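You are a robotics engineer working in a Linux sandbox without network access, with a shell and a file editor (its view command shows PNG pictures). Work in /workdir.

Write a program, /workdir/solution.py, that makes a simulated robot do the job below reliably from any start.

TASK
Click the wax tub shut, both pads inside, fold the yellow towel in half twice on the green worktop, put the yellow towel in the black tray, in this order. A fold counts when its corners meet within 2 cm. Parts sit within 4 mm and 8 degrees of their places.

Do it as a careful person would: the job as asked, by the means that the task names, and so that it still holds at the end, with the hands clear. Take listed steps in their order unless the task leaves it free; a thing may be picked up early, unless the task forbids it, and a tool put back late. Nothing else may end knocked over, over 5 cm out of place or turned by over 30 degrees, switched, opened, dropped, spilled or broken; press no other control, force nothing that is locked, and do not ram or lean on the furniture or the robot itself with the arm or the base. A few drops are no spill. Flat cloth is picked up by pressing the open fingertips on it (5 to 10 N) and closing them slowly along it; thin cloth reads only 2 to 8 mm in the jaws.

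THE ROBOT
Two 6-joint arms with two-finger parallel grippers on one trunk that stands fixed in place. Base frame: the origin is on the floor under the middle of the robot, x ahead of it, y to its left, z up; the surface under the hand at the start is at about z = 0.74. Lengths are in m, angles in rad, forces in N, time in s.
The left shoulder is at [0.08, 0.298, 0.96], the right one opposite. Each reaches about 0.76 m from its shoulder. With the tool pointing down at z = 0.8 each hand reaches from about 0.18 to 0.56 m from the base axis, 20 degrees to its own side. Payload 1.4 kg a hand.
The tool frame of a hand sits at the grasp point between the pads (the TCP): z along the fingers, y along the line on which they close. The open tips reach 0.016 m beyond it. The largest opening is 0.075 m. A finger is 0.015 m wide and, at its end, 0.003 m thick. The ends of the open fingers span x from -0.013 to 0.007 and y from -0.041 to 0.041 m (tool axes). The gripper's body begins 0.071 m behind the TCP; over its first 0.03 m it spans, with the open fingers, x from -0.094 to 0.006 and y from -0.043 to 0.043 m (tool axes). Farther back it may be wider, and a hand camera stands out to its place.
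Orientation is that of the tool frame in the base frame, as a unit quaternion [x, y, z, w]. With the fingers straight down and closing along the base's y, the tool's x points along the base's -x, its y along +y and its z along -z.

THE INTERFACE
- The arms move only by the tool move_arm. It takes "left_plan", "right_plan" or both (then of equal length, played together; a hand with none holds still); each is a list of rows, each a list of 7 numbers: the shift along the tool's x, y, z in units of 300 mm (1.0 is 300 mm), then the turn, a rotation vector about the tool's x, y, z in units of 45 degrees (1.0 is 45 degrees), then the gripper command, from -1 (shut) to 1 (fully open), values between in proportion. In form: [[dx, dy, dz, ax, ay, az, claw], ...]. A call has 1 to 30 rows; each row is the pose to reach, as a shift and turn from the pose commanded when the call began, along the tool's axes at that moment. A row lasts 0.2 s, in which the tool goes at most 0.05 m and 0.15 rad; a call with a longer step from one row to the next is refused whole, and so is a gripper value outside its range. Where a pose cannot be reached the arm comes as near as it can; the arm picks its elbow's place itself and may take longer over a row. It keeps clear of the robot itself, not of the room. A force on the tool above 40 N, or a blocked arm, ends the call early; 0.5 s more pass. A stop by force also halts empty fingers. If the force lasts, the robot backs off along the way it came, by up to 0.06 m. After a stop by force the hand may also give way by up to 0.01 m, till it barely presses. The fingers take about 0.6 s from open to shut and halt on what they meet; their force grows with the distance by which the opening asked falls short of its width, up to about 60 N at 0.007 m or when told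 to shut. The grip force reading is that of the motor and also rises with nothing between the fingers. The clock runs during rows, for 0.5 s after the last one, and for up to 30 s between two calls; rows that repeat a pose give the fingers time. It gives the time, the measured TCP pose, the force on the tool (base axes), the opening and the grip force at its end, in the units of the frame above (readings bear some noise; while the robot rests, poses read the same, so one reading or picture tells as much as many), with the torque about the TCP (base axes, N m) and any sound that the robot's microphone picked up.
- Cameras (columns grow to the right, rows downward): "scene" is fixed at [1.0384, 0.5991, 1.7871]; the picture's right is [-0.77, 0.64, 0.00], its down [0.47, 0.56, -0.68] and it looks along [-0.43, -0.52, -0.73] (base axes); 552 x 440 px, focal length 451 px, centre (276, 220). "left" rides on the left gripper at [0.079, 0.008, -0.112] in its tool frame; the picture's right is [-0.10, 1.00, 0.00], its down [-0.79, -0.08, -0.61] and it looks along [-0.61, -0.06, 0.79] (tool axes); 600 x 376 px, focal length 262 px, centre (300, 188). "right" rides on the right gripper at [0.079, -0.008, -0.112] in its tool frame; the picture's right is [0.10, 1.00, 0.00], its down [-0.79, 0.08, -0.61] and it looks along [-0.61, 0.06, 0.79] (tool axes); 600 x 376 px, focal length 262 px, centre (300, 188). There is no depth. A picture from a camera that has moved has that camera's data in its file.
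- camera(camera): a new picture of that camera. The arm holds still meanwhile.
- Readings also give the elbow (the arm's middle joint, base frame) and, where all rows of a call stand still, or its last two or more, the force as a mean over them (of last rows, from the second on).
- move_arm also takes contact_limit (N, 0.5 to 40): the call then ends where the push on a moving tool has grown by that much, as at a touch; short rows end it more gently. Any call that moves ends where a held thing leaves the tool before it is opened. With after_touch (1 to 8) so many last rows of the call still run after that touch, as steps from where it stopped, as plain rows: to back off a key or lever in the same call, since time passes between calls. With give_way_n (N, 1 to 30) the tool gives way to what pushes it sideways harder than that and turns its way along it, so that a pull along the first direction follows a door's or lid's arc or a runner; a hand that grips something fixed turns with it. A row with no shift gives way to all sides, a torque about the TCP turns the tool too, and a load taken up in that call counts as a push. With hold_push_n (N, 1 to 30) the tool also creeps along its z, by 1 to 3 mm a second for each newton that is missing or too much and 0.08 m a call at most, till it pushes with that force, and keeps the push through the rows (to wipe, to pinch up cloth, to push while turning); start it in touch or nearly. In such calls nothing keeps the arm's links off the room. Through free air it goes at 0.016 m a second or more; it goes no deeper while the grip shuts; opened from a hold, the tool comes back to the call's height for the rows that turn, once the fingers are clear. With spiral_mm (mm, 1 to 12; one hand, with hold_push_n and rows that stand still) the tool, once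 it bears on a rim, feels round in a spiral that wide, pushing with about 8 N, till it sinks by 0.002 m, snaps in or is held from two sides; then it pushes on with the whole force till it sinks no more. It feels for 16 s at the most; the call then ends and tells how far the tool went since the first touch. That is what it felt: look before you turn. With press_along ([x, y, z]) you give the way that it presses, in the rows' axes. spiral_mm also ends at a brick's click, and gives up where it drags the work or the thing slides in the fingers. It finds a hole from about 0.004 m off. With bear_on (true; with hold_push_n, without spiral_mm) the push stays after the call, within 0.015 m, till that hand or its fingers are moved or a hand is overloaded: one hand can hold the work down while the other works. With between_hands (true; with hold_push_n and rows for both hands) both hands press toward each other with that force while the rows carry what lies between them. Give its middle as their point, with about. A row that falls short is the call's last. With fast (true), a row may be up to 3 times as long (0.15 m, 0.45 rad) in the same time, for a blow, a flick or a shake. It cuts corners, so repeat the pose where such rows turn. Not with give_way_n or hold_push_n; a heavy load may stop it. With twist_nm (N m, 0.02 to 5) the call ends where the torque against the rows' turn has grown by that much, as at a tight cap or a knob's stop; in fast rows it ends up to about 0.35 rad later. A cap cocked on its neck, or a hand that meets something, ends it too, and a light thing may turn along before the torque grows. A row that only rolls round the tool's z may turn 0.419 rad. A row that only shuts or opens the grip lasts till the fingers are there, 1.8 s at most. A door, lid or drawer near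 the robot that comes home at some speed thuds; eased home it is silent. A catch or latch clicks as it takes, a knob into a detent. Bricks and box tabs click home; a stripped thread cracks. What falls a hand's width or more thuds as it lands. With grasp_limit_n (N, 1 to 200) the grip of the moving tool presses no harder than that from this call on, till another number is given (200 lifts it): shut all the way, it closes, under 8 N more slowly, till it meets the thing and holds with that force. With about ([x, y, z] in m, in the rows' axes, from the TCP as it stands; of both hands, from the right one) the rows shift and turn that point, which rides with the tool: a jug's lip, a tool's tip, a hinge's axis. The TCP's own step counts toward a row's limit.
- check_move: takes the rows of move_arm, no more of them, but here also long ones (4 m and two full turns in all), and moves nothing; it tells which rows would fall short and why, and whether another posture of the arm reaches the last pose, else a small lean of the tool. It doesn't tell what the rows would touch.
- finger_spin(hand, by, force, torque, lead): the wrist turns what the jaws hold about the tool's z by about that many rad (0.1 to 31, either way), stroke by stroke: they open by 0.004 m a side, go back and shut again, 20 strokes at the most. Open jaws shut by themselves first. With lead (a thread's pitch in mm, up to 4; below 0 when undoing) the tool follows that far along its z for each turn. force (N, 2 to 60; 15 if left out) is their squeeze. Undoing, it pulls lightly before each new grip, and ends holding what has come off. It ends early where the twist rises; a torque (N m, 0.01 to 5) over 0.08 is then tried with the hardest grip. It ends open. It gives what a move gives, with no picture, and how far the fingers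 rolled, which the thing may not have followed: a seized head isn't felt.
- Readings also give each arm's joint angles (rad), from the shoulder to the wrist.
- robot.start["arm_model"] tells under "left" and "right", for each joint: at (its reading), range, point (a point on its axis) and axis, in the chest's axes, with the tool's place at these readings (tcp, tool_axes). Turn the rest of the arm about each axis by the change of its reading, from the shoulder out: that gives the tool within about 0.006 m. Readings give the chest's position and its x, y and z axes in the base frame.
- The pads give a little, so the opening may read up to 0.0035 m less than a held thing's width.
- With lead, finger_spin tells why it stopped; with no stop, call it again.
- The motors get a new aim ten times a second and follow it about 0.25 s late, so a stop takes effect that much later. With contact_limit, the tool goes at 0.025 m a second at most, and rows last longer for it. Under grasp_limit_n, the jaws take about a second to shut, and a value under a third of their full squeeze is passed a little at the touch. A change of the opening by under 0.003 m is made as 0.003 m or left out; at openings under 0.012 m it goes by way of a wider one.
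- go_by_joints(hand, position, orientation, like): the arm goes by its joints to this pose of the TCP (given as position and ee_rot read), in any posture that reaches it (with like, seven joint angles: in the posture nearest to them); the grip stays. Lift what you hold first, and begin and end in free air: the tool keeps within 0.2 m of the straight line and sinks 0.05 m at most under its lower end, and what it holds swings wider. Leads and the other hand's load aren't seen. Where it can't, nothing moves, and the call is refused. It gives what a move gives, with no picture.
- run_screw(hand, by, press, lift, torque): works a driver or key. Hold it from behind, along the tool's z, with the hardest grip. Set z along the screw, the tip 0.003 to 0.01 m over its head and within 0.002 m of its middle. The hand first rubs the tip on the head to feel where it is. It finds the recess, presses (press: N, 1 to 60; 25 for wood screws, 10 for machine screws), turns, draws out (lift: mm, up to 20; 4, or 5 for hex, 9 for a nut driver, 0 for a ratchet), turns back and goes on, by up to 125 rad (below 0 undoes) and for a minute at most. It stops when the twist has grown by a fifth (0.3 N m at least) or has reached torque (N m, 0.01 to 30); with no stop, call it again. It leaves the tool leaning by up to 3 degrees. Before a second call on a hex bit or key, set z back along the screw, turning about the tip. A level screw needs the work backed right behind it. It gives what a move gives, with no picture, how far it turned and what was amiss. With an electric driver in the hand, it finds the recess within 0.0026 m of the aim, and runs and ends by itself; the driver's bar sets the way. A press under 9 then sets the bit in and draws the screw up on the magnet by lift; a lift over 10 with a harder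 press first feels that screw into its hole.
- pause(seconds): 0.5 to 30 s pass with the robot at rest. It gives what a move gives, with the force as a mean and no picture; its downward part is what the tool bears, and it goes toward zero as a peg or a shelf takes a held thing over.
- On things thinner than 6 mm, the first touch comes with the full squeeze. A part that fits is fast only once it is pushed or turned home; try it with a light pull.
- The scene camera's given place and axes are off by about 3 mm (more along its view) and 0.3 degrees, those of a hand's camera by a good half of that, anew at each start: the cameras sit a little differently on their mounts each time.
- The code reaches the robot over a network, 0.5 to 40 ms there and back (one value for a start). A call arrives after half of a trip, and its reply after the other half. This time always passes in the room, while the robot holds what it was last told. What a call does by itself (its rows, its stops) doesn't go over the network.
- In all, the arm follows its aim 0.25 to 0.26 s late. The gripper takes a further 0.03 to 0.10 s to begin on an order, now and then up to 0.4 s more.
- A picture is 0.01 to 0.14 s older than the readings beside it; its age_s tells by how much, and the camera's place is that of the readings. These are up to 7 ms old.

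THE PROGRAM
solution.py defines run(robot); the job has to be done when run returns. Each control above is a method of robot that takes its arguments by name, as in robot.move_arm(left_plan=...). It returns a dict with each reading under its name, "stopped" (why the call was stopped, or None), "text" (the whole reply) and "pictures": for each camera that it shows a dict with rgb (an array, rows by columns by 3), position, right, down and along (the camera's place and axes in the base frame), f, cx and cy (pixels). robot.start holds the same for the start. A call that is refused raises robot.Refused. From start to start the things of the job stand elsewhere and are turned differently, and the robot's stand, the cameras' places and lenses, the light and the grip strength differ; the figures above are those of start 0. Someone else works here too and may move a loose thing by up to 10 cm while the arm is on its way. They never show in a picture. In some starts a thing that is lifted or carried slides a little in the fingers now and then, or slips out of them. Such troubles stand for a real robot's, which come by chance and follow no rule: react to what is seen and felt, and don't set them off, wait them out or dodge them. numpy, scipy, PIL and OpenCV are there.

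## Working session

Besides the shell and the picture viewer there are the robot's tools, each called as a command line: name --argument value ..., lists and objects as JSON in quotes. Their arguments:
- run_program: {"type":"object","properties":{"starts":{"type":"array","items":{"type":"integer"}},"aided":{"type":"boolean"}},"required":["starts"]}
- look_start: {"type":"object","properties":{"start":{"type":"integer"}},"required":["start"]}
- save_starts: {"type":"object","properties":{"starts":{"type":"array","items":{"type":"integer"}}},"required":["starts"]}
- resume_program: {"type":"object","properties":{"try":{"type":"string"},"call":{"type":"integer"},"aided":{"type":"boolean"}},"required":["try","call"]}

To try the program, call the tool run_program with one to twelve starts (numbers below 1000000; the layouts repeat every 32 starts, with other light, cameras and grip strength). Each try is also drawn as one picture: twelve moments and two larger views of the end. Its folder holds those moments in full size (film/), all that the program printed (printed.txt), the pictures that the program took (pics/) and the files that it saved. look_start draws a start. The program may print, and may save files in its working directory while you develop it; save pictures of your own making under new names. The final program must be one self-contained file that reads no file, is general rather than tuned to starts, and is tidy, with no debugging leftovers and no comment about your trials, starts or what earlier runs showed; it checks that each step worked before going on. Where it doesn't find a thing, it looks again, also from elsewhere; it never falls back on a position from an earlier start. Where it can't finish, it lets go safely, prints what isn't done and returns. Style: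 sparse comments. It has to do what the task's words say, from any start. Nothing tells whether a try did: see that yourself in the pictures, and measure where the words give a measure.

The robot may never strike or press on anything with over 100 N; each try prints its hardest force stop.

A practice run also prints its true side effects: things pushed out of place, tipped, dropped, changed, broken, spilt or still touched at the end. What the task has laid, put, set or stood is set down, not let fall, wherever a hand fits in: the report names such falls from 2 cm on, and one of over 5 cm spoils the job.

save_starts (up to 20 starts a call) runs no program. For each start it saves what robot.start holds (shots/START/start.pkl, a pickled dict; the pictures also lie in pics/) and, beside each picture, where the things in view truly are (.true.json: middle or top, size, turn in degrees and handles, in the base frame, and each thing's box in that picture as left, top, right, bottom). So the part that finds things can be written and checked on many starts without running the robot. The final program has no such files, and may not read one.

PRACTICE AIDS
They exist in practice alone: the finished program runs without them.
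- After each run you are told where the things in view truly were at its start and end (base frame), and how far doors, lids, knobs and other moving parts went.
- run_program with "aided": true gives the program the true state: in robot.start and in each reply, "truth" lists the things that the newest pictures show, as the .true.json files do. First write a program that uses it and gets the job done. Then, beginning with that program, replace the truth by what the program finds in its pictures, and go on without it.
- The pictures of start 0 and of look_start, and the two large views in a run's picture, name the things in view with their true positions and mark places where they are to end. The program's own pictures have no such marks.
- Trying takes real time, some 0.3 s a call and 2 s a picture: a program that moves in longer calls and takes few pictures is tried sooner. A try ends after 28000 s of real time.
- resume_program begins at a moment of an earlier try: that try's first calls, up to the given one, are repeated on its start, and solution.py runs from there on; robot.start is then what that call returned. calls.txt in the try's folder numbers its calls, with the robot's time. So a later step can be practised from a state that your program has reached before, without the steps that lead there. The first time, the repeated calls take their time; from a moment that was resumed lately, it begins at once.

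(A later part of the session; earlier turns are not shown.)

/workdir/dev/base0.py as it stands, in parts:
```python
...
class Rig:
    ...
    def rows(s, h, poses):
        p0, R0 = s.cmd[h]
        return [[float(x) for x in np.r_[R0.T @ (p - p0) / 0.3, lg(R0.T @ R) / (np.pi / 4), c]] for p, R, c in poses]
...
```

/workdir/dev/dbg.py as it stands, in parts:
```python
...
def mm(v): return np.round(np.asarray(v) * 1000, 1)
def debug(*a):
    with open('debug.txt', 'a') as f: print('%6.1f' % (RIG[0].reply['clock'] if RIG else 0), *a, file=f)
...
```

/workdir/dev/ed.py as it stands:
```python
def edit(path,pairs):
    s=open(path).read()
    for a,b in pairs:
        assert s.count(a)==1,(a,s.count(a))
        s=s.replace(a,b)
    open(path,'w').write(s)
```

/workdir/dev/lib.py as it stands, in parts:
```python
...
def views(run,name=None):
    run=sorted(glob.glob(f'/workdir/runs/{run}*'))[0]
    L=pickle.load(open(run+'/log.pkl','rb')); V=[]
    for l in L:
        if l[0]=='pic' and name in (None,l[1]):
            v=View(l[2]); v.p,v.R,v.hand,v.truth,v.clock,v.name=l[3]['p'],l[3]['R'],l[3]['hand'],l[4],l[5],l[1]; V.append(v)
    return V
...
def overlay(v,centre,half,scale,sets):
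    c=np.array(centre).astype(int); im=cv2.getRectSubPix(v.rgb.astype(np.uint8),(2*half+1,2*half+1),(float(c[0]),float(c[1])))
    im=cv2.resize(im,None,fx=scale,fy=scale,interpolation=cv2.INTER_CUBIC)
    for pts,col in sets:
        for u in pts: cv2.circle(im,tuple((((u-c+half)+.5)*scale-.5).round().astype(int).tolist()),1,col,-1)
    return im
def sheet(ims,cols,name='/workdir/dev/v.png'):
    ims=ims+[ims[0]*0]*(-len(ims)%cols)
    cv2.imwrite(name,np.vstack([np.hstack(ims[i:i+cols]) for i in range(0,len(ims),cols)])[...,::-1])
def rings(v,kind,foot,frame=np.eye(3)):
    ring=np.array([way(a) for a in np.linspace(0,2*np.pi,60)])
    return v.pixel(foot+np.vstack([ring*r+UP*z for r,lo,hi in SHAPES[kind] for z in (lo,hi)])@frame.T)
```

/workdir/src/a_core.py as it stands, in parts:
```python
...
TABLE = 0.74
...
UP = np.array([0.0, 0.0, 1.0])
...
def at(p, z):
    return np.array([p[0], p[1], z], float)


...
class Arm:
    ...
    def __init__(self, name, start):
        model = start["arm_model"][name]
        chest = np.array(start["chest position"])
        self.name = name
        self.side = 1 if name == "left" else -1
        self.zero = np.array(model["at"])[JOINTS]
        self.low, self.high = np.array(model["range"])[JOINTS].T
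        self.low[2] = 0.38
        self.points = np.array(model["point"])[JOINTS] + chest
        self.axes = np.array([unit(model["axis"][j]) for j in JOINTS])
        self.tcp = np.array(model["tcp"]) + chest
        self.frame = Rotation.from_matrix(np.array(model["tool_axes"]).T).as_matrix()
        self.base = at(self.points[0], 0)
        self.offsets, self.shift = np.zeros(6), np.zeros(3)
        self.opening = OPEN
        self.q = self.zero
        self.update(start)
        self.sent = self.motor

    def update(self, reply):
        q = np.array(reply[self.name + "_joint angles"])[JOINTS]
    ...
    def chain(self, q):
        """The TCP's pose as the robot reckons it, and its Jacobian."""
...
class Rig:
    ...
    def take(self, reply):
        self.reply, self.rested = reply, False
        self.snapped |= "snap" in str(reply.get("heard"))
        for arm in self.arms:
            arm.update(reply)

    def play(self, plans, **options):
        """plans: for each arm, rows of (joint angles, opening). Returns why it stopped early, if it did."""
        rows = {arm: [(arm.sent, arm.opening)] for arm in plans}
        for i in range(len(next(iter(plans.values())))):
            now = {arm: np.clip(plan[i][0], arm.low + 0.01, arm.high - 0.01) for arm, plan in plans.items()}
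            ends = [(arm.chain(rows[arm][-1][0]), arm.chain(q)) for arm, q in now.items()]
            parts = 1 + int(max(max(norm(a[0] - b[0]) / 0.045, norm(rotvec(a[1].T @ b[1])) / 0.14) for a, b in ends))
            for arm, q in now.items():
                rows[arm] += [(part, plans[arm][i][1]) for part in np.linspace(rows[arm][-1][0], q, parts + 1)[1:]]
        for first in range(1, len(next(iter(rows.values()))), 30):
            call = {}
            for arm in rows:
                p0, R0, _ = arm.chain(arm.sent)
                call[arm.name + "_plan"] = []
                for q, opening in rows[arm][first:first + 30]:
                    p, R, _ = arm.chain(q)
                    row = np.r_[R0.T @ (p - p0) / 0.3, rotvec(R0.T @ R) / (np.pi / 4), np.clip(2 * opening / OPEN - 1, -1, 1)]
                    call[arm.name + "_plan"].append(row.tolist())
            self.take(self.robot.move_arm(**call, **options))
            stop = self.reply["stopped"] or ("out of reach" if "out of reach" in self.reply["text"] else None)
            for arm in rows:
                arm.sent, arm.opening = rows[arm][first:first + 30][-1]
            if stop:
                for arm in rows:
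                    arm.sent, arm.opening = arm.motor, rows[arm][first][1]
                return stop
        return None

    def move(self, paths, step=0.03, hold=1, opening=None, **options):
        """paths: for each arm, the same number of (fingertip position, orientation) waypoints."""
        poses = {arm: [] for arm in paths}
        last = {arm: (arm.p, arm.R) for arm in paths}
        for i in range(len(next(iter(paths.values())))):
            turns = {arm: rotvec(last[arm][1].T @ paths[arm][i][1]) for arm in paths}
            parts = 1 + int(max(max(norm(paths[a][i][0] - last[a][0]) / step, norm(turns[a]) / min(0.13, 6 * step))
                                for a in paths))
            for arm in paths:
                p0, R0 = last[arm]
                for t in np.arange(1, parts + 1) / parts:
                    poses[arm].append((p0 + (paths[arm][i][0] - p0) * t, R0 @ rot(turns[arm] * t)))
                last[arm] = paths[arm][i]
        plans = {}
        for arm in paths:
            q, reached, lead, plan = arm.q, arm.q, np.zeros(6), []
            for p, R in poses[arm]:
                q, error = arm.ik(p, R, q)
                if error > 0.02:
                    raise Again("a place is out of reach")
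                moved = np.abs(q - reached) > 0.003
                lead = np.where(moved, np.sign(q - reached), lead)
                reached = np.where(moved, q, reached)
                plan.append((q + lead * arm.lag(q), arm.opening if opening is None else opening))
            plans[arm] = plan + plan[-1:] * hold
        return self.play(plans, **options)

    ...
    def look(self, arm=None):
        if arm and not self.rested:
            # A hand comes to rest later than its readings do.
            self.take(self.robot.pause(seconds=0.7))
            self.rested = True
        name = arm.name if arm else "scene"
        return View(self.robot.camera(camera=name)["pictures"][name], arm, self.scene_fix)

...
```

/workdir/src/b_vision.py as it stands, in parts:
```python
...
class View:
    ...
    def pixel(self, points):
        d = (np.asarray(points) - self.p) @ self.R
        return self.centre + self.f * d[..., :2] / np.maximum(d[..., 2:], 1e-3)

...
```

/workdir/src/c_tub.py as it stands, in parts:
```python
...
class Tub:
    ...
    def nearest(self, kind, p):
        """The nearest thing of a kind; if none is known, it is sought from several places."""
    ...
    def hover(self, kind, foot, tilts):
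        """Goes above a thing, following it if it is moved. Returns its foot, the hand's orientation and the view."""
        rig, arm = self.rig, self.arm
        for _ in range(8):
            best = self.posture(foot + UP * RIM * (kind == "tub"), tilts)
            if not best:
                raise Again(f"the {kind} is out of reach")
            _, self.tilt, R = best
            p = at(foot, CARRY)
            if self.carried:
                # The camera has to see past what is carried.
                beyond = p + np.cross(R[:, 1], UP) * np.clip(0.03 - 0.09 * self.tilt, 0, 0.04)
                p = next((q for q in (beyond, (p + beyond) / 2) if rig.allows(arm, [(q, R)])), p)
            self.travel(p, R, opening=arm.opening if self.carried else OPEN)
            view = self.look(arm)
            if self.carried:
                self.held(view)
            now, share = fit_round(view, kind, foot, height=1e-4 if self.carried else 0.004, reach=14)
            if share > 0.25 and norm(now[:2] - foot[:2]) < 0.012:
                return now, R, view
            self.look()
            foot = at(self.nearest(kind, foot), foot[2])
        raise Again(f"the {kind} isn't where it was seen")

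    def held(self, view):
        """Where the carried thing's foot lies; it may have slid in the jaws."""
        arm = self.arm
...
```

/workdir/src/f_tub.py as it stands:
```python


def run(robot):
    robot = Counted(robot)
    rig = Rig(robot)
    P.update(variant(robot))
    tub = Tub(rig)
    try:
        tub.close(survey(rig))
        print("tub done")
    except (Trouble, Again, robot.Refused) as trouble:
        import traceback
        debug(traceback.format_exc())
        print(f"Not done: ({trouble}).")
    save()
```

```bash
cd /workdir && cat src/d_towel.py; cat dev/ts.py; cat dev/final.py; ls; ls tries 2>/dev/null | tail -15
```

```text
class Hold:
    """A hand's hold on an edge of the cloth; inward leads from that edge across the cloth."""

    def __init__(self, arm, edge, inward, yaw, bite, tilt=0.0):
        self.arm, self.edge, self.inward, self.yaw = arm, edge, inward, yaw
        self.opening, self.tilt, self.pitch = bite + 0.006, tilt, 0.0
        self.grip, self.target, self.radius, self.flat = None, None, None, 0.0

    def facing(self, tilt):
        return rot(np.cross(way(self.yaw), UP) * self.pitch) @ facing(self.yaw, tilt, heading(self.inward))

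    def pose(self, p):
        toward = heading(self.inward) if self.inward[0] > 0.7 else self.arm.bearing(p)
        return p, self.arm.leaning(p, self.facing(self.tilt), toward)

    def suit(self, places):
        """Leans the hand forward, for the whole of the hold, till it gets to these places at their tilts."""
        for self.pitch in np.radians(np.arange(0, 25, 4)):
            if all(self.arm.bend(p, self.facing(tilt)) > 0.8 for p, tilt in places):
                break

    def over(self, height):
        """The pose with the outer fingertip so high above the worktop, just outside the edge."""
        jaws = self.inward * np.cos(self.tilt) + UP * np.sin(self.tilt)
        return self.pose(at(self.edge - self.inward * 0.006, TABLE + height) + jaws * self.opening / 2)

    def arc(self, half, degrees):
        """A pose on the arc round the place where the fold is to lie; midway it is flatter, so the cloth stays slack."""
        angle = np.radians(degrees)
        hinge = at(self.target - self.inward * half, TABLE)
        radius = self.radius * (1 - self.flat * max(np.sin(2 * angle) - 0.3, 0) / 0.7)
        return self.pose(hinge + radius * (self.inward * np.cos(angle) + UP * np.sin(angle)))


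class Towel:
    """Both hands fold the near edge onto the far one; the right folds the strip and draws it into the tray."""

    def __init__(self, rig):
        self.rig = rig
        self.size = None
        self.holds = []
        self.tries = 0

    def find(self, layers):
        """The towel's corners, if it lies flat in so many layers."""
        def corners_in(view):
            corners = towel_corners(view, TABLE + 0.004 * layers)
            if corners is None:
                return None
            sides = np.linalg.norm(corners - np.roll(corners, -1, 0), axis=1)
            size = sides[1:].mean() if layers == 1 else self.size
            expected = size / np.array([1 + (layers > 2), 1 + (layers > 1)] * 2)
            debug('find', mm(corners[:, :2]).tolist(), mm(sides - expected))
            tw(self.rig)
            if size > 0.2 and np.all(np.abs(sides - expected - 0.004 * layers) < 0.032 + 0.002 * layers):
                self.size = size
                return corners

        return self.rig.seek(corners_in, "towel, flat and square,")

    def approach(self, holds, locate):
        """Comes down over the edges; locate(hold, view) tells where a hand's edge really is."""
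        rig = self.rig
        for height in (0.08, 0.045, 0.045, 0.045):
            rig.move({h.arm: [h.over(height)] for h in holds}, opening=holds[0].opening)
            shifts = []
            for hold in holds:
                edge = locate(hold, rig.look(hold.arm))
                debug('approach', hold.arm.name, mm(hold.edge), edge is not None and mm(edge))
                if edge is None or norm(edge[:2] - hold.edge[:2]) > 0.04:
                    raise Again("the towel isn't where it was seen")
                shifts.append(norm(edge[:2] - hold.edge[:2]))
                hold.edge = edge
            if height < 0.05 and max(shifts) < 0.009:
                return
        raise Again("the towel's edge can't be made out")

    def pinch(self, holds, layers):
        """Sets one finger on the cloth and the other on the worktop beside it, presses, shuts them slowly and lifts."""
        rig, arms, height = self.rig, [hold.arm for hold in holds], 0.016 + 0.004 * layers
        rig.move({h.arm: [h.over(height)] for h in holds}, step=0.012)
        rig.settle({h.arm: h.over(height)[0] for h in holds}, across=0.0015, height=0.005)
        rig.move({h.arm: [h.over(-0.002)] for h in holds}, step=0.005)
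        if any(arm.p[2] > TABLE + 0.025 for arm in arms):
            raise Again("a finger has landed on something")
        self.holds = holds
        for hold in holds:
            hold.grip = hold.arm.p
        for _ in range(4):
            rig.play({arm: [(rig.bearing_on(arm, -7 * UP), arm.opening)] * 2 for arm in arms})
            show(rig, 'pressed', arms)
            # The jaws take no step under 3 mm without opening first.
            plans, steps = {}, min(16 if holds[0].tilt else 8, int(min(arm.opening for arm in arms) / 0.0033))
            for hold, arm in zip(holds, arms):
                # A tilted hand has to sink as it shuts, to keep its outer finger down.
                sink = np.linalg.pinv(arm.fk(arm.q)[2]) @ np.r_[-UP * np.sin(hold.tilt) * arm.opening / 2, 0, 0, 0]
                plans[arm] = [(arm.sent + sink * t, arm.opening * (1 - t)) for t in np.arange(1, steps + 1) / steps]
            if not rig.play(plans, grasp_limit_n=200) or any(arm.width < 0.012 for arm in arms):
                break
            for arm in arms:
                arm.opening = arm.width
        rig.grip(arms, 0.0, rows=1)
        show(rig, 'shut', arms)
        self.carry({arm: [(at(arm.p, TABLE + 0.04), arm.R)] for arm in arms}, step=0.012)
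        shots(rig, 'lift', arms, False)
        least = LEAST_WIDTHS[layers][min(self.tries, 3) - 1]
        if any(arm.width < least for arm in arms):
            raise Again("the jaws hold too few layers")

    def carry(self, paths, step=0.02, hold=1):
        """Moves with the cloth in hand."""
        for _ in range(3):
            stop = self.rig.move(paths, step=step, hold=hold)
            if any(arm.width < 0.0012 for arm in paths):
                raise Again("the towel has slipped")
            if not stop:
                return
            paths = {arm: path[-1:] for arm, path in paths.items()}
        raise Again("the hand is held up")

    def let_go(self):
        """Lowers what the hands hold, opens them and lifts them clear."""
        rig, holds, self.holds = self.rig, self.holds, []
        if holds:
            rig.move({h.arm: [h.pose(at(h.arm.p, TABLE + 0.02))] for h in holds}, step=0.012, contact_limit=12)
            rig.grip([h.arm for h in holds], holds[0].opening, rows=2)
            rig.move({h.arm: [h.pose(at(h.arm.p, TABLE + 0.1))] for h in holds})

    def corner(self, arm, guess, normals):
        """A corner that lies on the worktop and its edges' normals, as the scene camera or else the hand sees them."""
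        for camera in (None, arm):
            found = find_corner(self.rig.look(camera).towel_border(guess[2]), guess, normals, 0.12, 0.05)
            debug('corner', 'hand' if camera else 'scene', arm.name, found and mm(found[0]))
            if found:
                return found
        raise Again("a far corner can't be seen")

    def overhang(self, hold, layers):
        """How far the held edge would lie beyond the opposite one, reckoned from where the fold is; None if that is hidden."""
        probe = hold.target + way(hold.yaw) * 0.04
        for camera in (hold.arm, None):
            view, half = self.rig.look(camera), 0.07 if camera or layers > 1 else 0.15
            far = rounded_edge(view, probe, hold.inward, 0.0025 * layers, half, 0.02)
            fold = rounded_edge(view, probe - hold.inward * self.size / 2, -hold.inward, 0.01 * layers - 0.003, half, 0.04)
            if far is not None and fold is not None:
                debug('overhang', hold.arm.name, [round(1000 * (self.size - 2 * (far - fold) @ hold.inward)), 'h' if camera else 's'], 'radius', mm(hold.radius))
                return self.size - 2 * (far - fold) @ hold.inward
        return None

    def lay(self, holds, layers, low, high):
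        """Lays the held edge on the opposite one, and lays it anew till its overhang is between low and high."""
        half, angles, aim = self.size / 2, (90, 65, 42, 22, 7 + 2 * layers), (low + high) / 2
        for tries_left in range(3, -1, -1):
            self.carry({h.arm: [h.arc(half, angle) for angle in angles] for h in holds})
            overs = [self.overhang(hold, layers) for hold in holds]
            show(self.rig, 'laid', [h.arm for h in holds])
            tw(self.rig, 'laid')
            if not tries_left or all(over is None or low < over <= high for over in overs):
                return
            # A fold rolls on when it is pulled, but goes back only when it is lifted.
            too_far = any(over and over > high for over in overs)
            back = (25, 45, 75, 100, 65) if too_far else (25,)
            self.carry({h.arm: [h.arc(half, angle) for angle in back] for h in holds}, step=0.025, hold=0)
            for hold, over in zip(holds, overs):
                if over and over > high:
                    hold.radius -= np.clip(0.45 * (over - aim), 0.006, 0.016)
                elif over and over <= low:
                    hold.radius += np.clip(0.7 * (aim - over), 0.005, 0.016)
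            angles, low = angles[-3:], min(low, -0.003)

    def first_fold(self):
        rig, inset = self.rig, 0.015
        tray = rig.seek(find_tray, "tray")
        corners = self.find(1)
        scene, half = rig.look(), self.size / 2
        ahead, left = towel_axes(corners)
        holds = [Hold(arm, corner - left * arm.side * inset, ahead, heading(-left * arm.side), 0.03)
                 for arm, corner in zip(rig.arms, corners)]

        def near_corner(hold, view):
            side = left * hold.arm.side
            found = find_corner(view.towel_border(), hold.edge + side * inset, [-ahead, side], 0.1)
            return found and found[0] - side * inset

        self.approach(holds, near_corner)
        self.pinch(holds, 1)
        # The far edge is drawn within reach, as far as leaves the fold on the worktop and room beside tray and tub.
        far = max(0.49, worktop_edge(scene) + 0.028 + half * (1 + abs(left[0])))
        middle, apart = (holds[0].edge + holds[1].edge) / 2, (holds[0].grip - holds[1].grip) @ left + 0.004
        miss = ((holds[0].grip + holds[1].grip) / 2 - middle) @ left
        middle = middle + ahead * (max(far - 0.25, 0.228 + half * abs(left[0])) - middle[0])
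        shifts = [max(0.052 - beside(tray, middle + ahead * 0.17 - left * half), 0.0)]
        shifts += [(foot - middle) @ left - half - 0.05 for foot in find_round(scene, "tub")]
        debug('shifts', mm(shifts))
        middle = middle + left * np.clip(min(shifts), -0.02, 0.04)
        self.carry({h.arm: [h.pose(at(middle + left * h.arm.side * apart / 2, TABLE + 0.17))] for h in holds})
        for hold, flat in zip(holds, (0.12, 0.14)):
            hold.target, hold.radius, hold.flat = at(hold.arm.p + ahead * 0.25, CLOTH), 0.1495, flat
        self.carry({h.arm: [h.arc(half, 90)] for h in holds})
        ends = [self.corner(h.arm, h.target + left * h.arm.side * inset, [ahead, left * h.arm.side])[0] for h in holds]
        tw(rig, 'far')
        left = unit(ends[0] - ends[1])
        # The top layer's right corner is to fall a little short: inside the second fold it gains on the outer one.
        middle = (ends[0] + ends[1]) / 2 + left * (0.005 + miss)
        for hold in holds:
            hold.target = middle + left * hold.arm.side * apart / 2
            hold.inward, hold.yaw = np.cross(left, UP), heading(-left * hold.arm.side)
        self.lay(holds, 1, -0.03, 0.03)
        self.holds = []
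        rig.grip(rig.arms, 0.035, rows=2)
        # The open fingers comb the rolled-up edge flat.
        rig.move({h.arm: [h.pose(at(h.arm.p + h.inward * 0.045, TABLE + 0.027))] for h in holds}, step=0.012)
        rig.move({h.arm: [h.pose(at(h.arm.p - h.inward * 0.04, TABLE + 0.1))] for h in holds})
        shots(rig, 'FOLD1', None, False)

    def take_side(self, hold, back, layers, tray):
        """Takes hold of the right edge, so far back from its far corner."""
        rig, left, ahead = self.rig, hold.inward, way(hold.yaw)
        room = beside(tray, hold.edge)
        debug('room', mm(room))
        if room < 0.028:
            p, R = hold.pose(at(hold.edge + left * 0.08, TABLE + 0.0025 * layers - 0.005))
            rig.slide(hold.arm, p, R, left * (0.045 - min(room, 0.028)), 0.05)
            raise Again("the towel lies too close to the tray")

        def locate(hold, view):
            top = TABLE + 0.0055 * layers
            rim = edge_line(view.towel_border(top), at(hold.edge + ahead * back + left * 0.08, top), ahead)
            edge = edge_line(view.towel_border(TABLE + 0.003 * layers), hold.edge, -left, 0.05)
            return edge and edge[0] + ahead * ((rim[0] - edge[0]) @ ahead - back if rim else 0)

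        self.approach([hold], locate)
        self.pinch([hold], layers)

    def second_fold(self):
        rig, arm, half = self.rig, self.rig.right, self.size / 2
        tray, back = rig.seek(find_tray, "tray"), half / 2 - 0.007
        corners = self.find(2)
        ahead, left = towel_axes(corners)
        hold = Hold(arm, corners[2] - ahead * back, left, heading(ahead), 0.042, 0.14)
        crease = rounded_edge(rig.look(), corners[1] + left * 0.05, -ahead, 0.007, 0.045, 0.025)
        # The left edge is drawn within reach, as far as leaves the fold clear of the tray.
        target = corners[3] - ahead * back - left * 0.02
        while norm((target - arm.base)[:2]) > 0.42 and beside(tray, target) > half + 0.075:
            target = target - left * 0.005
        top, lean = at(target - left * 0.255, TABLE + 0.16), -0.2
        hold.suit([(hold.edge, hold.tilt), (top, 0), (top + left * 0.09, 0), (target - left * 0.04 + UP * 0.02, lean)])
        debug('pitch', np.degrees(hold.pitch))
        self.take_side(hold, back, 2, tray)
        if crease is not None:
            # The two layers' edges needn't be flush; the crease tells where they end on average.
            back += np.clip(half - (hold.grip - crease) @ ahead - back, -0.012, 0.012) / 2
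        debug('back', mm(back))
        hold.tilt, hold.target, hold.radius, hold.flat = 0.0, target, 0.145 + 0.01 * hold.pitch, 0.1
        rise = at(max(hold.edge, top, key=lambda p: p @ left), TABLE + 0.12)
        self.carry({arm: [hold.pose(rise), hold.pose(top), hold.arc(half, 100)]})
        corner, normals = self.corner(arm, at(target + ahead * back, TABLE + 0.008), [left, ahead])
        tw(rig, 'far')
        left = unit(left + normals[0])
        ahead = np.cross(left, UP)
        far = rounded_edge(rig.look(), corner - left * 0.05, ahead, 0.003, 0.045, 0.025)
        back += 0.006 if far is None else 0.002 + (corner - far) @ ahead
        debug('back', mm(back))
        hold.target, hold.inward, hold.yaw, hold.tilt = corner - ahead * back, left, heading(ahead), lean
        self.lay([hold], 2, -0.005, 0.029)
        debug('lean', np.degrees(np.arcsin(arm.R[:, 2] @ hold.inward)))
        self.holds = []
        rig.grip([arm], 0.055, rows=2)
        rig.move({arm: [hold.pose(arm.p + left * 0.01 + UP * 0.03), hold.pose(at(arm.p - left * 0.02, TABLE + 0.12))]}, step=0.015)
        shots(rig, 'FOLD2', [arm], True)

    def stow(self):
        """Takes the stack by its fold; the free edges trail over the tray's rim, so that none of them turns under."""
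        rig, arm, nearer = self.rig, self.rig.right, 0.028
        tray = rig.seek(find_tray, "tray")
        corners = self.find(4)
        ahead, left = towel_axes(corners)
        bite, tilt = (0.058, 0.26) if self.tries == 1 else (0.068, 0.2)
        hold = Hold(arm, (corners[1] + corners[2]) / 2 - ahead * nearer, left, heading(ahead), bite, tilt)

        def way_in(middle, turn):
            return [middle - way(turn) * 0.022 + way(turn + np.pi / 2) * across + UP * height for across, height in
                    ((0.125, 0.074), (0.05, 0.074), (-0.005, 0.07), (-0.028, 0.058), (-0.042, 0.035))]

        hold.suit([(p, hold.tilt) for p in [hold.edge] + way_in(*tray)])
        self.take_side(hold, self.size / 4 + nearer, 4, tray)
        self.carry({arm: [hold.pose(at(hold.edge + left * 0.01, TABLE + 0.062))]}, step=0.012)
        for part in (slice(0, 3), slice(3, 5)):
            tray = find_tray(rig.look()) or tray
            hold.yaw, hold.inward = tray[1], way(tray[1] + np.pi / 2)
            self.carry({arm: [hold.pose(p) for p in way_in(*tray)[part]]}, step=0.015)
            shots(rig, 'mid' if part.start else 'over', [arm], False)
        for _ in range(2):
            view = rig.look()
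            tray = find_tray(view) or tray
            trailing = towel_extent(view, tray)[1, 1]
            debug('trailing', mm(trailing))
            if not 0.112 < trailing < 0.2 or beside(tray, arm.p) < 0.05 - TRAY:
                break
            self.carry({arm: [hold.pose(arm.p - hold.inward * min(trailing - 0.1, 0.03))]}, step=0.012)
        self.holds = []
        rig.grip([arm], 0.04, rows=4)
        rig.move({arm: [hold.pose(at(arm.p, TABLE + 0.14))]}, step=0.015)
        shots(rig, 'STOWED', [arm], True)
        tray = rig.seek(find_tray, "tray")
        debug('stowed', mm(towel_extent(rig.look(), tray)).tolist())
        if np.abs(towel_extent(rig.look(), tray)).max() > TRAY / 2 - 0.007:
            raise Trouble("the towel doesn't lie inside the tray")

    def do(self, step):
        why = ""
        for self.tries in range(1, 7):
            try:
                return step()
            except Again as again:
                why = str(again)
                debug('AGAIN', again)
                self.let_go()
        raise Trouble(why)
import sys,glob,re,numpy as np
np.set_printoptions(precision=0,suppress=True,linewidth=200)
num=lambda s: np.array(s.split(),float)
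for d in sorted(sum([glob.glob('/workdir/runs/%s_*'%a) for a in sys.argv[1].split(',')],[])):
    T=open(d+'/debug.txt').read(); T=T.split('MARK first')[0]
    E=np.array([num(a)-num(b) for a,b in re.findall(r'held \w+ \[(.*?)\] \S+ \[.*?\] TRUE \[(.*?)\]',T)])
    ins=re.findall(r'inspect \[.*?\] (\S+) TRUE.*?tilt \d+ (\S+) (\S+)',T)
    ent=re.findall(r'entered.*\n(?:.*TEXT.*\n)?.*held (\w)\w+ .*TRUE \[(.*?)\] tilt (\d+)',T)
    tubs=[num(x) for x in re.findall(r'align2 .*TRUE \[(.*?)\]',T)]
    tl=re.findall(r'align .* tilt (\S+)\n',T)
    print(d.split('start')[1],'lag %.0f'%(np.linalg.norm(E-np.median(E,0),axis=1).max() if len(E) else -1),'ins',' '.join('/'.join(x) for x in ins),'| ent',' '.join('%s%.0f/%s'%(k,num(p)[2]-804,t) for k,p,t in ent),'| tilt',' '.join('%.0f'%np.degrees(float(x)) for x in tl),'| press',(re.findall(r'press (\d+)',T) or ['-'])[-1],'shut',re.findall(r'shut \[.*? (\S+?) *\] (\S+)',T)[-1:],[x[:32] for x in re.findall(r'(?:AGAIN|STOP|CAMTEXT) (.*)',T)] or '')
import re, sys
parts = ['a_core', 'b_vision', 'c_tub', 'd_towel', 'e_survey', 'g_final']
text = '\n\n\n'.join(open(f'/workdir/src/{p}.py').read().strip('\n') for p in parts) + '\n'
lines = [l for l in text.split('\n') if not re.match(r'\s*(debug|show|shots|tw)\(', l)]
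text = re.sub(r'\n{4,}', '\n\n\n', '\n'.join(lines))
open(sys.argv[1] if len(sys.argv) > 1 else '/workdir/solution.py', 'w').write(text)
__pycache__
dev
mk.sh
pics
runs
shots
solution.py
src
start0
```

```bash
cd /workdir && ls runs | tail -14; grep -v TEXT runs/113_start211/debug.txt | cut -c1-220 | head -80
```

```text
111_start1022
112_start1016
113_start1016
113_start1018
113_start1020
113_start1022
113_start211
113_start216
113_start346
113_start348
113_start350
113_start352
113_start353
113_start354
   0.0 VARIANT {}
  12.3 calibrated [21, 13] [array([-0.3,  0.3,  0.5,  0.3, -0.5, -4.6]), array([-0.5,  0.1,  0.1, -0.3,  0.1,  1.6])]
  21.9 shut [ 6.   4.6 49. ] 0.23 TRUE [394. 114. 740.] tilt 0
  21.9 inspect [490.3 404.  731.3] 0.99 TRUE [488. 405. 740.] tilt 0 0.0 1.0 [[0.74, 0.756, 0], [0.74, 0.756, 0]]
  39.9 pick pad [663.5 237.8 736.9] [665.6 236.4 734.8] 0.89 TRUE [659. 239. 740.] tilt 0 tilt 0.6108652381980153
  42.8 pick pad [665.6 236.4 734.8] [665.3 235.9 735.3] 0.88 TRUE [659. 239. 740.] tilt 0 tilt 0.6108652381980153
  44.5 floor 0.5 | l tip [657.3 238.6 738.6] F [-5.8 -0.4  6.5] w 74.6 g 0
  48.1 settled [-0.9  0.1 -0.8] | l tip [664.3 236.  742. ] F [-1.7  0.   0.6] w 74.6 g 0
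  53.5 held pad [664.6 234.8 760.2] 0.71 [ 3.5 -1.5  5.4] TRUE [659. 238. 764.] tilt 0
  53.5 AGAIN the pad needs another grip
  70.6 shut [12.9  2.  43.6] 0.2 TRUE [394. 114. 740.] tilt 0
  70.6 inspect [490.  406.  731.4] 0.99 TRUE [488. 405. 740.] tilt 0 0.0 1.0 [[0.74, 0.756, 0], [0.74, 0.756, 0]]
  76.5 pick pad [367.1 323.8 732. ] [366.4 323.7 731.9] 1.0 TRUE [366. 325. 740.] tilt 0 tilt 0.0
  79.2 pick pad [366.4 323.7 731.9] [366.4 323.6 731.7] 1.0 TRUE [366. 325. 740.] tilt 0 tilt 0.0
  80.9 floor 4.3 | l tip [360.5 323.  736.1] F [-0.3 -1.6  9.4] w 74.6 g 0
  85.5 settled [ 0.9 -0.   0.5] | l tip [367.3 323.6 743.5] F [ 1.2  0.  -2.3] w 74.6 g 0
  90.9 held pad [366.4 322.2 757. ] 0.91 [ 2.3 -1.4 11.7] TRUE [366. 323. 765.] tilt 0
  94.8 held pad [506.6 409.1 831. ] 0.87 [ 2.5 -1.2 12.1] TRUE [504. 409. 840.] tilt 1
  94.8 align [490.1 405.2 732.3] [490.2 405.4 732.2] 0.71 TRUE [488. 405. 740.] tilt 0 tilt 0.0
  97.6 held pad [485.  403.6 804. ] 0.9 [ 2.5 -1.2 11.6] TRUE [483. 404. 813.] tilt 2
  97.6 align2 [489.4 405.  732.3] 0.59 TRUE [488. 405. 740.] tilt 0
 106.4 entered | l tip [490.5 406.3 803. ] F [-3.6 -0.9  0.7] w 44.5 g 22
 107.6 held pad [488.5 404.4 790.6] 0.85 [ 2.4 -1.3 12.2] TRUE [486. 405. 799.] tilt 2
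 112.6 shut [ 6.1  8.  52.7] 0.04 TRUE [394. 114. 740.] tilt 0
 112.6 inspect [490.7 403.7 731.4] 0.98 TRUE [488. 405. 740.] tilt 0 47.0 0.95 [[0.769, 0.785, 0], [0.74, 0.756, 0]]
 122.2 pick pad [581.1 163.4 733.5] [580.1 162.5 732.9] 0.91 TRUE [575. 167. 740.] tilt 0 tilt 0.2617993877991494
 124.7 pick pad [580.1 162.5 732.9] [580.  162.7 733. ] 0.92 TRUE [575. 167. 740.] tilt 0 tilt 0.2617993877991494
 126.3 floor 2.6 | l tip [571.8 165.3 736.9] F [-2.4  0.6  6.9] w 74.4 g 0
 128.7 settled [ 1.8 -0.   1. ] | l tip [581.8 162.7 743.6] F [-2.6  1.1  1.2] w 74.6 g 0
 134.1 held pad [578.1 161.7 753.2] 0.81 [ 5.9 -1.9 10. ] TRUE [573. 167. 760.] tilt 1
 138.5 held pad [487.8 407.2 832. ] 0.8 [ 5.7 -1.2 10.6] TRUE [483. 409. 840.] tilt 1
 138.5 align [491.6 404.  732.6] [491.5 403.9 732.5] 0.57 TRUE [488. 405. 740.] tilt 0 tilt 0.2617993877991494
 141.1 held pad [486.3 404.2 809.9] 0.79 [ 6.  -1.4 10.5] TRUE [482. 404. 818.] tilt 1
 141.1 align2 [491.  405.6 732.6] 0.68 TRUE [488. 405. 740.] tilt 0
 147.2 entered | l tip [492.2 407.5 803.5] F [-2.4 -1.4  1.5] w 44.5 g 22
 148.4 held pad [491.2 406.  787.6] 0.51 [ 4.2 -1.3 12.9] TRUE [485. 405. 797.] tilt 2
 148.4 held pad [491.  405.9 787.7] 0.51 [ 4.3 -1.3 12.7] TRUE [485. 405. 797.] tilt 2
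 148.4 AGAIN the pad has slipped
 176.1 AGAIN the tub isn't where it was seen
 198.0 AGAIN the tub isn't where it was seen
 217.7 shut [ 9.7  0.6 50.6] 0.22 TRUE [394. 114. 740.] tilt 0
 217.7 inspect [488.2 405.8 730.8] 0.98 TRUE [486. 405. 740.] tilt 0 47.0 0.94 [[0.769, 0.785, 0], [0.74, 0.756, 0]]
 223.5 pick pad [367.4 324.2 731.7] [366.6 323.2 731.9] 1.0 TRUE [366. 324. 740.] tilt 0 tilt 0.0
 226.0 pick pad [366.6 323.2 731.9] [366.7 323.6 731.7] 0.99 TRUE [366. 324. 740.] tilt 0 tilt 0.0
 227.7 floor 4.3 | l tip [360.9 323.  736. ] F [-1.8 -0.7  9.6] w 74.9 g 0
 231.1 settled [ 0.1 -0.4 -0.2] | l tip [366.8 323.2 742.8] F [ 1.6  0.2 -1.6] w 74.9 g 0
 236.9 held pad [364.9 321.5 755.1] 0.88 [ 0.9 -1.6 11.4] TRUE [365. 323. 764.] tilt 0
 240.7 held pad [499.7 407.4 832.2] 0.81 [ 1.4 -1.2 10.9] TRUE [497. 408. 840.] tilt 1
 240.7 align [487.9 405.  731.3] [488.1 405.1 731.3] 0.68 TRUE [486. 405. 740.] tilt 0 tilt 0.0
 243.5 held pad [487.  403.9 802.5] 0.83 [ 0.7 -1.5 11.4] TRUE [485. 404. 812.] tilt 1
 243.5 align2 [487.6 404.4 731.4] 0.64 TRUE [486. 405. 740.] tilt 0
 254.3 entered | l tip [486.9 405.5 803.3] F [-1.9 -1.2  0.3] w 44.5 g 22
 255.6 held pad [487.2 404.3 791.3] 0.81 [ 1.  -1.3 11.3] TRUE [485. 405. 769.] tilt 0
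 260.6 shut [ 3.6  5.6 53.3] 0.07 TRUE [394. 114. 740.] tilt 0
 260.6 inspect [488.5 403.2 730.4] 0.97 TRUE [485. 405. 740.] tilt 0 63.0 0.97 [[0.769, 0.785, 0], [0.785, 0.801, 0]]
 270.1 pick lid [395.7 107.8 731.6] [395.  107.6 732.3] 0.98 TRUE [394. 114. 740.] tilt 0 tilt 0.0
 272.6 pick lid [395.  107.6 732.3] [394.9 107.5 732.5] 1.0 TRUE [394. 114. 740.] tilt 0 tilt 0.0
 274.3 floor 4.3 | l tip [391.3 108.7 736.8] F [-0.2  0.2  8.8] w 74.6 g 0
 277.5 settled [-0.2 -0.4  0.2] | l tip [394.8 107.1 741.5] F [ 2.3 -1.3 -0.9] w 74.6 g 0
 282.1 held lid [391.7 106.9 753.7] 0.9 [ 2.  -1.7  9.7] TRUE [391. 113. 761.] tilt 0
 286.9 held lid [511.7 405.5 833. ] 0.9 [ 2.2 -1.4  9.9] TRUE [508. 407. 841.] tilt 0
 286.9 align [488.7 403.9 731.1] [488.9 403.6 731. ] 0.66 TRUE [485. 405. 740.] tilt 0 tilt 0.0
 289.9 held lid [485.2 403.4 802.6] 0.91 [ 2.2 -1.1  9.7] TRUE [483. 403. 812.] tilt 1
 289.9 align2 [487.1 405.4 731.1] 0.38 TRUE [485. 405. 740.] tilt 0
 302.7 entered | l tip [488.9 406.  794.1] F [2.8 1.3 0.1] w 57.5 g 40
 304.0 held lid [486.5 404.5 784.6] 0.89 [ 2.2 -1.4  9.7] TRUE [484. 405. 793.] tilt 1
 305.2 press 8 | l tip [489.1 406.4 791.6] F [ 4.5  1.4 12.7] w 57.5 g 40
 311.3 shut [ 2.9 -0.5 52.3] 0.95 TRUE [484. 404. 792.] tilt 0
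```

```bash
cd /workdir && cat dev/lib.py; cat dev/hp.py; cat dev/t14.py; grep -n "reach" runs/113_start216/debug.txt | cut -c1-600 | head
```

```text
import pickle,sys,json,time,types,glob
exec(open('/workdir/src/a_core.py').read()); exec(open('/workdir/src/b_vision.py').read())
np.set_printoptions(precision=1,suppress=True,linewidth=220)
KN={'wax tub':'tub','wax pad':'pad','tub lid':'lid'}
def mm(v): return np.round(np.asarray(v)*1000,1)
def views(run,name=None):
    run=sorted(glob.glob(f'/workdir/runs/{run}*'))[0]
    L=pickle.load(open(run+'/log.pkl','rb')); V=[]
    for l in L:
        if l[0]=='pic' and name in (None,l[1]):
            v=View(l[2]); v.p,v.R,v.hand,v.truth,v.clock,v.name=l[3]['p'],l[3]['R'],l[3]['hand'],l[4],l[5],l[1]; V.append(v)
    return V
def feet(v,kind): return [np.r_[t['centre'][:2],t['foot_top_z'][0]] for t in v.truth if KN.get(t['name'])==kind]
def overlay(v,centre,half,scale,sets):
    c=np.array(centre).astype(int); im=cv2.getRectSubPix(v.rgb.astype(np.uint8),(2*half+1,2*half+1),(float(c[0]),float(c[1])))
    im=cv2.resize(im,None,fx=scale,fy=scale,interpolation=cv2.INTER_CUBIC)
    for pts,col in sets:
        for u in pts: cv2.circle(im,tuple((((u-c+half)+.5)*scale-.5).round().astype(int).tolist()),1,col,-1)
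    return im
def sheet(ims,cols,name='/workdir/dev/v.png'):
    ims=ims+[ims[0]*0]*(-len(ims)%cols)
    cv2.imwrite(name,np.vstack([np.hstack(ims[i:i+cols]) for i in range(0,len(ims),cols)])[...,::-1])
def rings(v,kind,foot,frame=np.eye(3)):
    ring=np.array([way(a) for a in np.linspace(0,2*np.pi,60)])
    return v.pixel(foot+np.vstack([ring*r+UP*z for r,lo,hi in SHAPES[kind] for z in (lo,hi)])@frame.T)
import sys,glob
from PIL import Image, ImageDraw
d=glob.glob('/workdir/runs/%s*'%sys.argv[1])[0]
lo,hi=int(sys.argv[2]),int(sys.argv[3])
fs=[f for f in sorted(glob.glob(d+'/pics/*_left.png')) if lo<=int(f.split('/')[-1][:3])<=hi]
box=eval(sys.argv[4]) if len(sys.argv)>4 else (150,40,450,300)
w,h=box[2]-box[0],box[3]-box[1]; n=max(1,1500//w)
im=Image.new('RGB',(w*min(n,len(fs)),h*((len(fs)+n-1)//n)))
for i,f in enumerate(fs):
    t=Image.open(f).convert('RGB').crop(box); ImageDraw.Draw(t).text((3,3),f.split('/')[-1],fill=(255,255,0)); im.paste(t,(w*(i%n),h*(i//n)))
im.save('/workdir/dev/v.png'); print(len(fs))
exec(open('/workdir/dev/lib.py').read())
np.set_printoptions(precision=3,suppress=True,linewidth=220)
L=pickle.load(open(glob.glob('/workdir/runs/%s*'%sys.argv[1])[0]+'/log.pkl','rb'))
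t0,t1=float(sys.argv[2]),float(sys.argv[3]); t=0
for l in L:
    if l[0]=='move':
        t=l[1]['clock']
        if t0<t<t1: print('%.2f move'%t,mm(l[1]['left_position']),np.array(l[1]['left_joint angles']),l[1]['left_contact_force'])
    elif l[0]=='play' and t0<t<t1 and 'left' in l[1]:
        print('      cmd rows',len(l[1]['left']['cmd']),'first',l[1]['left']['cmd'][0],'last',l[1]['left']['cmd'][-1],'q',l[1]['left']['q'])
    elif l[0]=='pic' and t0<t<t1 and l[1]=='left':
        print('      pic age',l[2].get('age_s'),mm(l[2]['position']),[(mm(x['centre']),x['tilt']) for x in l[4] if x['name']=='wax pad'][:1])
```

```bash
cd /workdir && grep -n "TEXT" runs/113_start1016/debug.txt | cut -c1-700 | head -12; grep -v TEXT runs/113_start1016/debug.txt | cut -c1-200 | head -70
```

```text
20:  66.7 TEXT ["left hand out of reach, approached as far as the arm can: row 4 (row 4: the arm would meet the robot's body; short by 0.004 m and 0.0 rad)"]
85: 325.3 TEXT ['heard: snap']
   0.0 VARIANT {}
  12.8 calibrated [19, 18] [array([0.5, 0.7, 0.2, 6.4, 2.2, 0.8]), array([ 0.5,  0.2,  0.1, -3.1,  0.7, -1.4])]
  20.9 shut [-5.6  4.6 41.2] 0.25 TRUE [350. 464. 740.] tilt 0
  20.9 inspect [500.4 210.9 736.3] 0.94 TRUE [499. 211. 740.] tilt 0 0.0 1.0 [[0.74, 0.756, 0], [0.74, 0.756, 0]]
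  26.7 pick pad [398.3 307.3 738.9] [397.9 307.5 736.9] 1.0 TRUE [400. 306. 740.] tilt 0 tilt 0.0
  29.4 pick pad [397.9 307.5 736.9] [398.2 307.5 736.8] 0.95 TRUE [400. 306. 740.] tilt 0 tilt 0.0
  31.1 floor 0.7 | l tip [394.7 306.3 737.5] F [0.7 0.1 6.5] w 74.9 g 0
  33.1 settled [-1.  -1.2 -1.7] | l tip [397.2 306.4 742.7] F [ 3.   0.  -1.5] w 74.9 g 0
  38.5 held pad [395.8 306.6 759. ] 0.83 [-1.4  0.3  6. ] TRUE [398. 305. 762.] tilt 0
  42.3 held pad [525.7 203.7 836.9] 0.74 [-1.4  0.5  5.8] TRUE [519. 204. 839.] tilt 1
  42.3 align [505.1 211.  738.6] [505.1 211.  738.6] 0.73 TRUE [499. 211. 740.] tilt 0 tilt 0.0
  45.0 held pad [501.3 212.3 811.7] 0.8 [-1.2  0.4  5.4] TRUE [499. 212. 816.] tilt 1
  45.0 align2 [501.4 210.9 738.6] 0.58 TRUE [499. 211. 740.] tilt 0
  49.6 entered | l tip [499.3 210.6 803.7] F [ 5.2 -1.6  2.9] w 44.6 g 22
  50.9 held pad [500.5 210.8 798. ] 0.81 [-1.4  0.6  5.7] TRUE [497. 210. 800.] tilt 2
  55.4 shut [-3.8  3.4 42.9] 0.24 TRUE [350. 464. 740.] tilt 0
  55.4 inspect [502.2 210.9 737.8] 0.98 TRUE [499. 211. 740.] tilt 0 45.0 0.95 [[0.769, 0.785, 0], [0.74, 0.756, 0]]
  62.6 pick pad [275.6 286.5 739.8] [275.5 286.4 739. ] 0.99 TRUE [279. 285. 740.] tilt 0 tilt 0.0
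  65.3 pick pad [275.5 286.4 739. ] [275.5 286.7 738.7] 0.95 TRUE [279. 285. 740.] tilt 0 tilt 0.0
  66.7 floor 1.3 | l tip [269.9 286.1 740. ] F [-0.3 -0.7  5.6] w 74.6 g 0
  75.6 settled [ 1.7  0.2 -0.8] | l tip [277.2 286.9 746.2] F [ 2.6  0.4 -1.5] w 74.6 g 0
  81.1 held pad [272.9 287.5 756.8] 0.8 [3.8 0.3 6.9] TRUE [276. 285. 757.] tilt 3
  85.5 held pad [513.6 208.3 830.4] 0.77 [4.2 0.6 6.8] TRUE [510. 208. 833.] tilt 3
  85.5 align [502.9 210.1 737.2] [502.6 210.5 737.2] 0.64 TRUE [499. 211. 740.] tilt 0 tilt 0.0
  88.2 held pad [498.2 211.6 806.2] 0.79 [4.2 0.7 6.5] TRUE [496. 211. 809.] tilt 4
  88.2 align2 [501.6 210.7 737.2] 0.57 TRUE [499. 211. 740.] tilt 0
 103.0 entered | l tip [501.9 209.2 802. ] F [2.  0.2 3.7] w 44.6 g 22
 104.2 held pad [495.9 211.1 797.2] 0.84 [6.6 0.7 4.2] TRUE [497. 210. 799.] tilt 1
 109.0 shut [-7.1  2.3 49.2] 0.2 TRUE [350. 464. 740.] tilt 0
 109.0 inspect [497.4 211.6 736.3] 0.95 TRUE [496. 211. 740.] tilt 0 65.0 0.98 [[0.769, 0.785, 0], [0.785, 0.801, 0]]
 115.8 pick lid [349.3 465.3 736.5] [347.3 467.3 736.8] 0.96 TRUE [350. 464. 740.] tilt 0 tilt 0.0
 118.3 pick lid [347.3 467.3 736.8] [347.7 467.1 736.8] 0.98 TRUE [350. 464. 740.] tilt 0 tilt 0.0
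 120.0 floor 0.2 | l tip [339.8 464.5 737. ] F [-3.5  0.2 12. ] w 74.6 g 0
 128.1 settled [ 0.1 -1.1 -1.8] | l tip [347.8 466.1 739.6] F [ 1.1 -0.7  1.7] w 74.6 g 0
 132.5 held lid [344.4 466.  755. ] 0.88 [-0.9  0.3  2.2] TRUE [346. 464. 757.] tilt 1
 137.3 held lid [520.9 203.1 835.2] 0.77 [-1.   0.7  2.4] TRUE [516. 201. 837.] tilt 2
 137.3 align [500.4 213.3 737.3] [500.3 213.2 737.3] 0.66 TRUE [496. 211. 740.] tilt 0 tilt 0.0
 140.2 held lid [495.  214.2 809.4] 0.85 [-1.2  0.7  2.5] TRUE [493. 213. 813.] tilt 2
 140.2 align2 [496.3 212.5 737.3] 0.33 TRUE [496. 211. 740.] tilt 0
 169.0 entered | l tip [488.  213.6 799. ] F [-2.5  1.2 11.5] w 58.4 g 40
 170.3 held lid [489.6 214.2 797.1] 0.77 [-0.8  1.   1.9] TRUE [488. 213. 801.] tilt 3
 171.3 press 8 | l tip [485.9 213.7 794.9] F [ 2.5 -0.2 14.3] w 58.4 g 41
 172.2 press 14 | l tip [483.4 214.2 790.5] F [ 1.  -0.1 16.8] w 58.4 g 41
 173.1 press 20 | l tip [480.7 214.8 786.6] F [ 1.8  0.  24.4] w 58.4 g 42
 174.1 press 26 | l tip [479.5 214.7 784.2] F [ 2.5 -0.1 29.9] w 58.4 g 41
 175.0 press 32 | l tip [476.5 215.2 777.5] F [ 2.1 -0.8 33.5] w 58.4 g 41
 179.3 held lid [526.9 206.4 842.4] 0.55 [-1.9  0.6 -3.9] TRUE [522. 206. 825.] tilt 26
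 179.3 held lid [525.5 206.9 847.1] 0.52 [-0.5  0.8 -8.6] TRUE [522. 206. 825.] tilt 26
 179.3 AGAIN the lid has slipped
 190.4 shut [-6.3  1.  48.9] 0.19 TRUE [373. 328. 740.] tilt 0
 190.4 inspect [499.4 212.4 736.1] 0.93 TRUE [497. 211. 740.] tilt 0 65.0 0.98 [[0.785, 0.801, 0]]
 196.9 pick lid [371.9 328.5 737.1] [371.2 329.6 736. ] 0.97 TRUE [373. 328. 740.] tilt 0 tilt 0.0
 199.3 pick lid [371.2 329.6 736. ] [371.4 329.8 736.4] 1.0 TRUE [373. 328. 740.] tilt 0 tilt 0.0
 201.0 floor 0.5 | l tip [362.1 328.8 736.9] F [-1.1  1.5 10.3] w 74.9 g 0
 210.4 settled [-9.2 -1.  -2.3] | l tip [362.1 328.8 739.1] F [ 1.5 -0.3  3.9] w 74.9 g 0
 214.7 held lid [366.4 329.5 755.2] 0.85 [-9.6  0.2  2.6] TRUE [369. 328. 757.] tilt 1
 218.8 held lid [533.2 201.  835.4] 0.71 [-11.1   0.4   2.9] TRUE [527. 200. 837.] tilt 1
 218.8 align [502.5 212.2 737.1] [502.5 212.1 737.1] 0.76 TRUE [497. 211. 740.] tilt 0 tilt 0.0
 221.7 held lid [499.4 212.3 812.1] 0.77 [-11.4   0.3   3.3] TRUE [497. 212. 816.] tilt 1
 221.7 align2 [498.  211.  737.1] 0.46 TRUE [497. 211. 740.] tilt 0
 247.7 entered | l tip [482.  215.7 797.9] F [-0.3  0.3 10.7] w 58.1 g 40
 248.9 held lid [494.1 213.8 795.7] 0.71 [-11.8   0.5   3.2] TRUE [492. 213. 800.] tilt 4
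 249.9 press 8 | l tip [480.3 215.7 796.1] F [ 1.8  0.7 14.2] w 58.1 g 40
 250.9 press 14 | l tip [476.6 214.9 790.7] F [ 1.1  0.8 15.7] w 58.1 g 42
 251.8 press 20 | l tip [474.  215.3 786.4] F [ 1.3  1.4 23.7] w 58.1 g 41
 252.8 press 26 | l tip [472.1 215.7 783. ] F [ 0.   0.6 29.4] w 58.1 g 40
 253.7 press 32 | l tip [469.8 216.2 777.6] F [ 0.7  0.5 32.9] w 58.1 g 40
 258.0 held lid [539.5 204.4 837.7] 0.45 [-13.3   0.7  -1.6] TRUE [534. 206. 824.] tilt 23
 258.0 held lid [536.1 204.8 844.8] 0.42 [-9.9  0.4 -8.8] TRUE [534. 206. 824.] tilt 23
 258.0 AGAIN the lid has slipped
```

```bash
cd /workdir && grep -l "out of reach" runs/1[01]*/debug.txt | head -40; grep -h "TEXT" runs/1[01]*/debug.txt | sed 's/^ *[0-9.]* //' | sed 's/[0-9.-]\+/N/g' | cut -c1-260 | sort | uniq -c | sort -rn | head -20
```

```text
runs/111_start1016/debug.txt
runs/113_start1016/debug.txt
runs/113_start354/debug.txt
     14 TEXT ['heard: snap']
      3 TEXT ["left hand out of reach, approached as far as the arm can: row N (row N: the arm would meet the robot's body; short by N m and N rad)"]
```

```bash
cd /workdir && cp src/a_core.py dev/a_core_v3.py && cp src/c_tub.py dev/c_tub_v3.py && cat > /tmp/e.py <<'EOF'
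exec(open('dev/ed.py').read())
edit('src/a_core.py', [
("""        self.sent = self.motor

    def update""", """        self.sent, self.adrift = self.motor, False

    def update"""),
("""                    arm.sent, arm.opening = arm.motor, rows[arm][first][1]
                return stop
        return None
""", """                    arm.sent, arm.opening = arm.motor, rows[arm][first][1]
                    arm.adrift = not self.reply["stopped"]
                return stop
        return None

    def anchor(self, arm):
        \"\"\"Rows count from the last command, which is unknown once one has fallen short; this sets it anew.\"\"\"
        p, R, _ = arm.chain(arm.sent)
        with suppress(self.robot.Refused):
            self.take(self.robot.go_by_joints(hand=arm.name, position=p.tolist(), like=np.insert(arm.sent, 2, 0).tolist(),
                                              orientation=Rotation.from_matrix(R).as_quat().tolist()))
            arm.adrift = False
            debug('anchored', mm(arm.chain(arm.motor)[0] - p))
"""),
("""        poses = {arm: [] for arm in paths}
""", """        for arm in paths:
            if arm.adrift and arm.p[2] > TABLE + 0.085:
                self.anchor(arm)
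        poses = {arm: [] for arm in paths}
"""),
])
edit('src/c_tub.py', [
("""                return now, R, view
            self.look()
            foot = at(self.nearest(kind, foot), foot[2])
""", """                return now, R, view
            debug('hover', kind, mm(foot), mm(now), round(share, 2))
            if share < 0.5:
                self.look()
                now = at(self.nearest(kind, foot), foot[2])
            foot = now
"""),
])
EOF
python3 /tmp/e.py && ./mk.sh src/c_tub.py src/d_towel.py src/e_survey.py src/f_tub.py; sed -n '/^class Counted/,/^def mark/p' dev/dbg.py
```

```text
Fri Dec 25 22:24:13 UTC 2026
class Counted:
    def __init__(self, robot, n=0): self.r, self.n, self.start, self.Refused = robot, n, robot.start, robot.Refused
    def __getattr__(self, name):
        def call(**k):
            self.n += name != 'check_move'
            return getattr(self.r, name)(**k)
        return call
def mark(rig, name, **state):
```

```bash
cd /workdir && cat > /tmp/h.py <<'EOF'
exec(open('/workdir/dev/lib.py').read())
V=views('113_start211','left')
v=[v for v in V if abs(v.clock-148.4)<0.2][0]
foot=np.array([491.2,406,787.6])/1000
ims=[]
for vv,f in ((v,foot),([v for v in V if abs(v.clock-107.6)<0.2][0],np.array([488.5,404.4,790.6])/1000),([v for v in V if abs(v.clock-255.6)<0.2][0],np.array([487.2,404.3,791.3])/1000)):
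    ims.append(overlay(vv,vv.pixel(f+UP*.01),80,3,[(rings(vv,'pad',f),(0,0,255))]))
sheet(ims,3)
EOF
python3 /tmp/h.py
```

```text
(no output)
```

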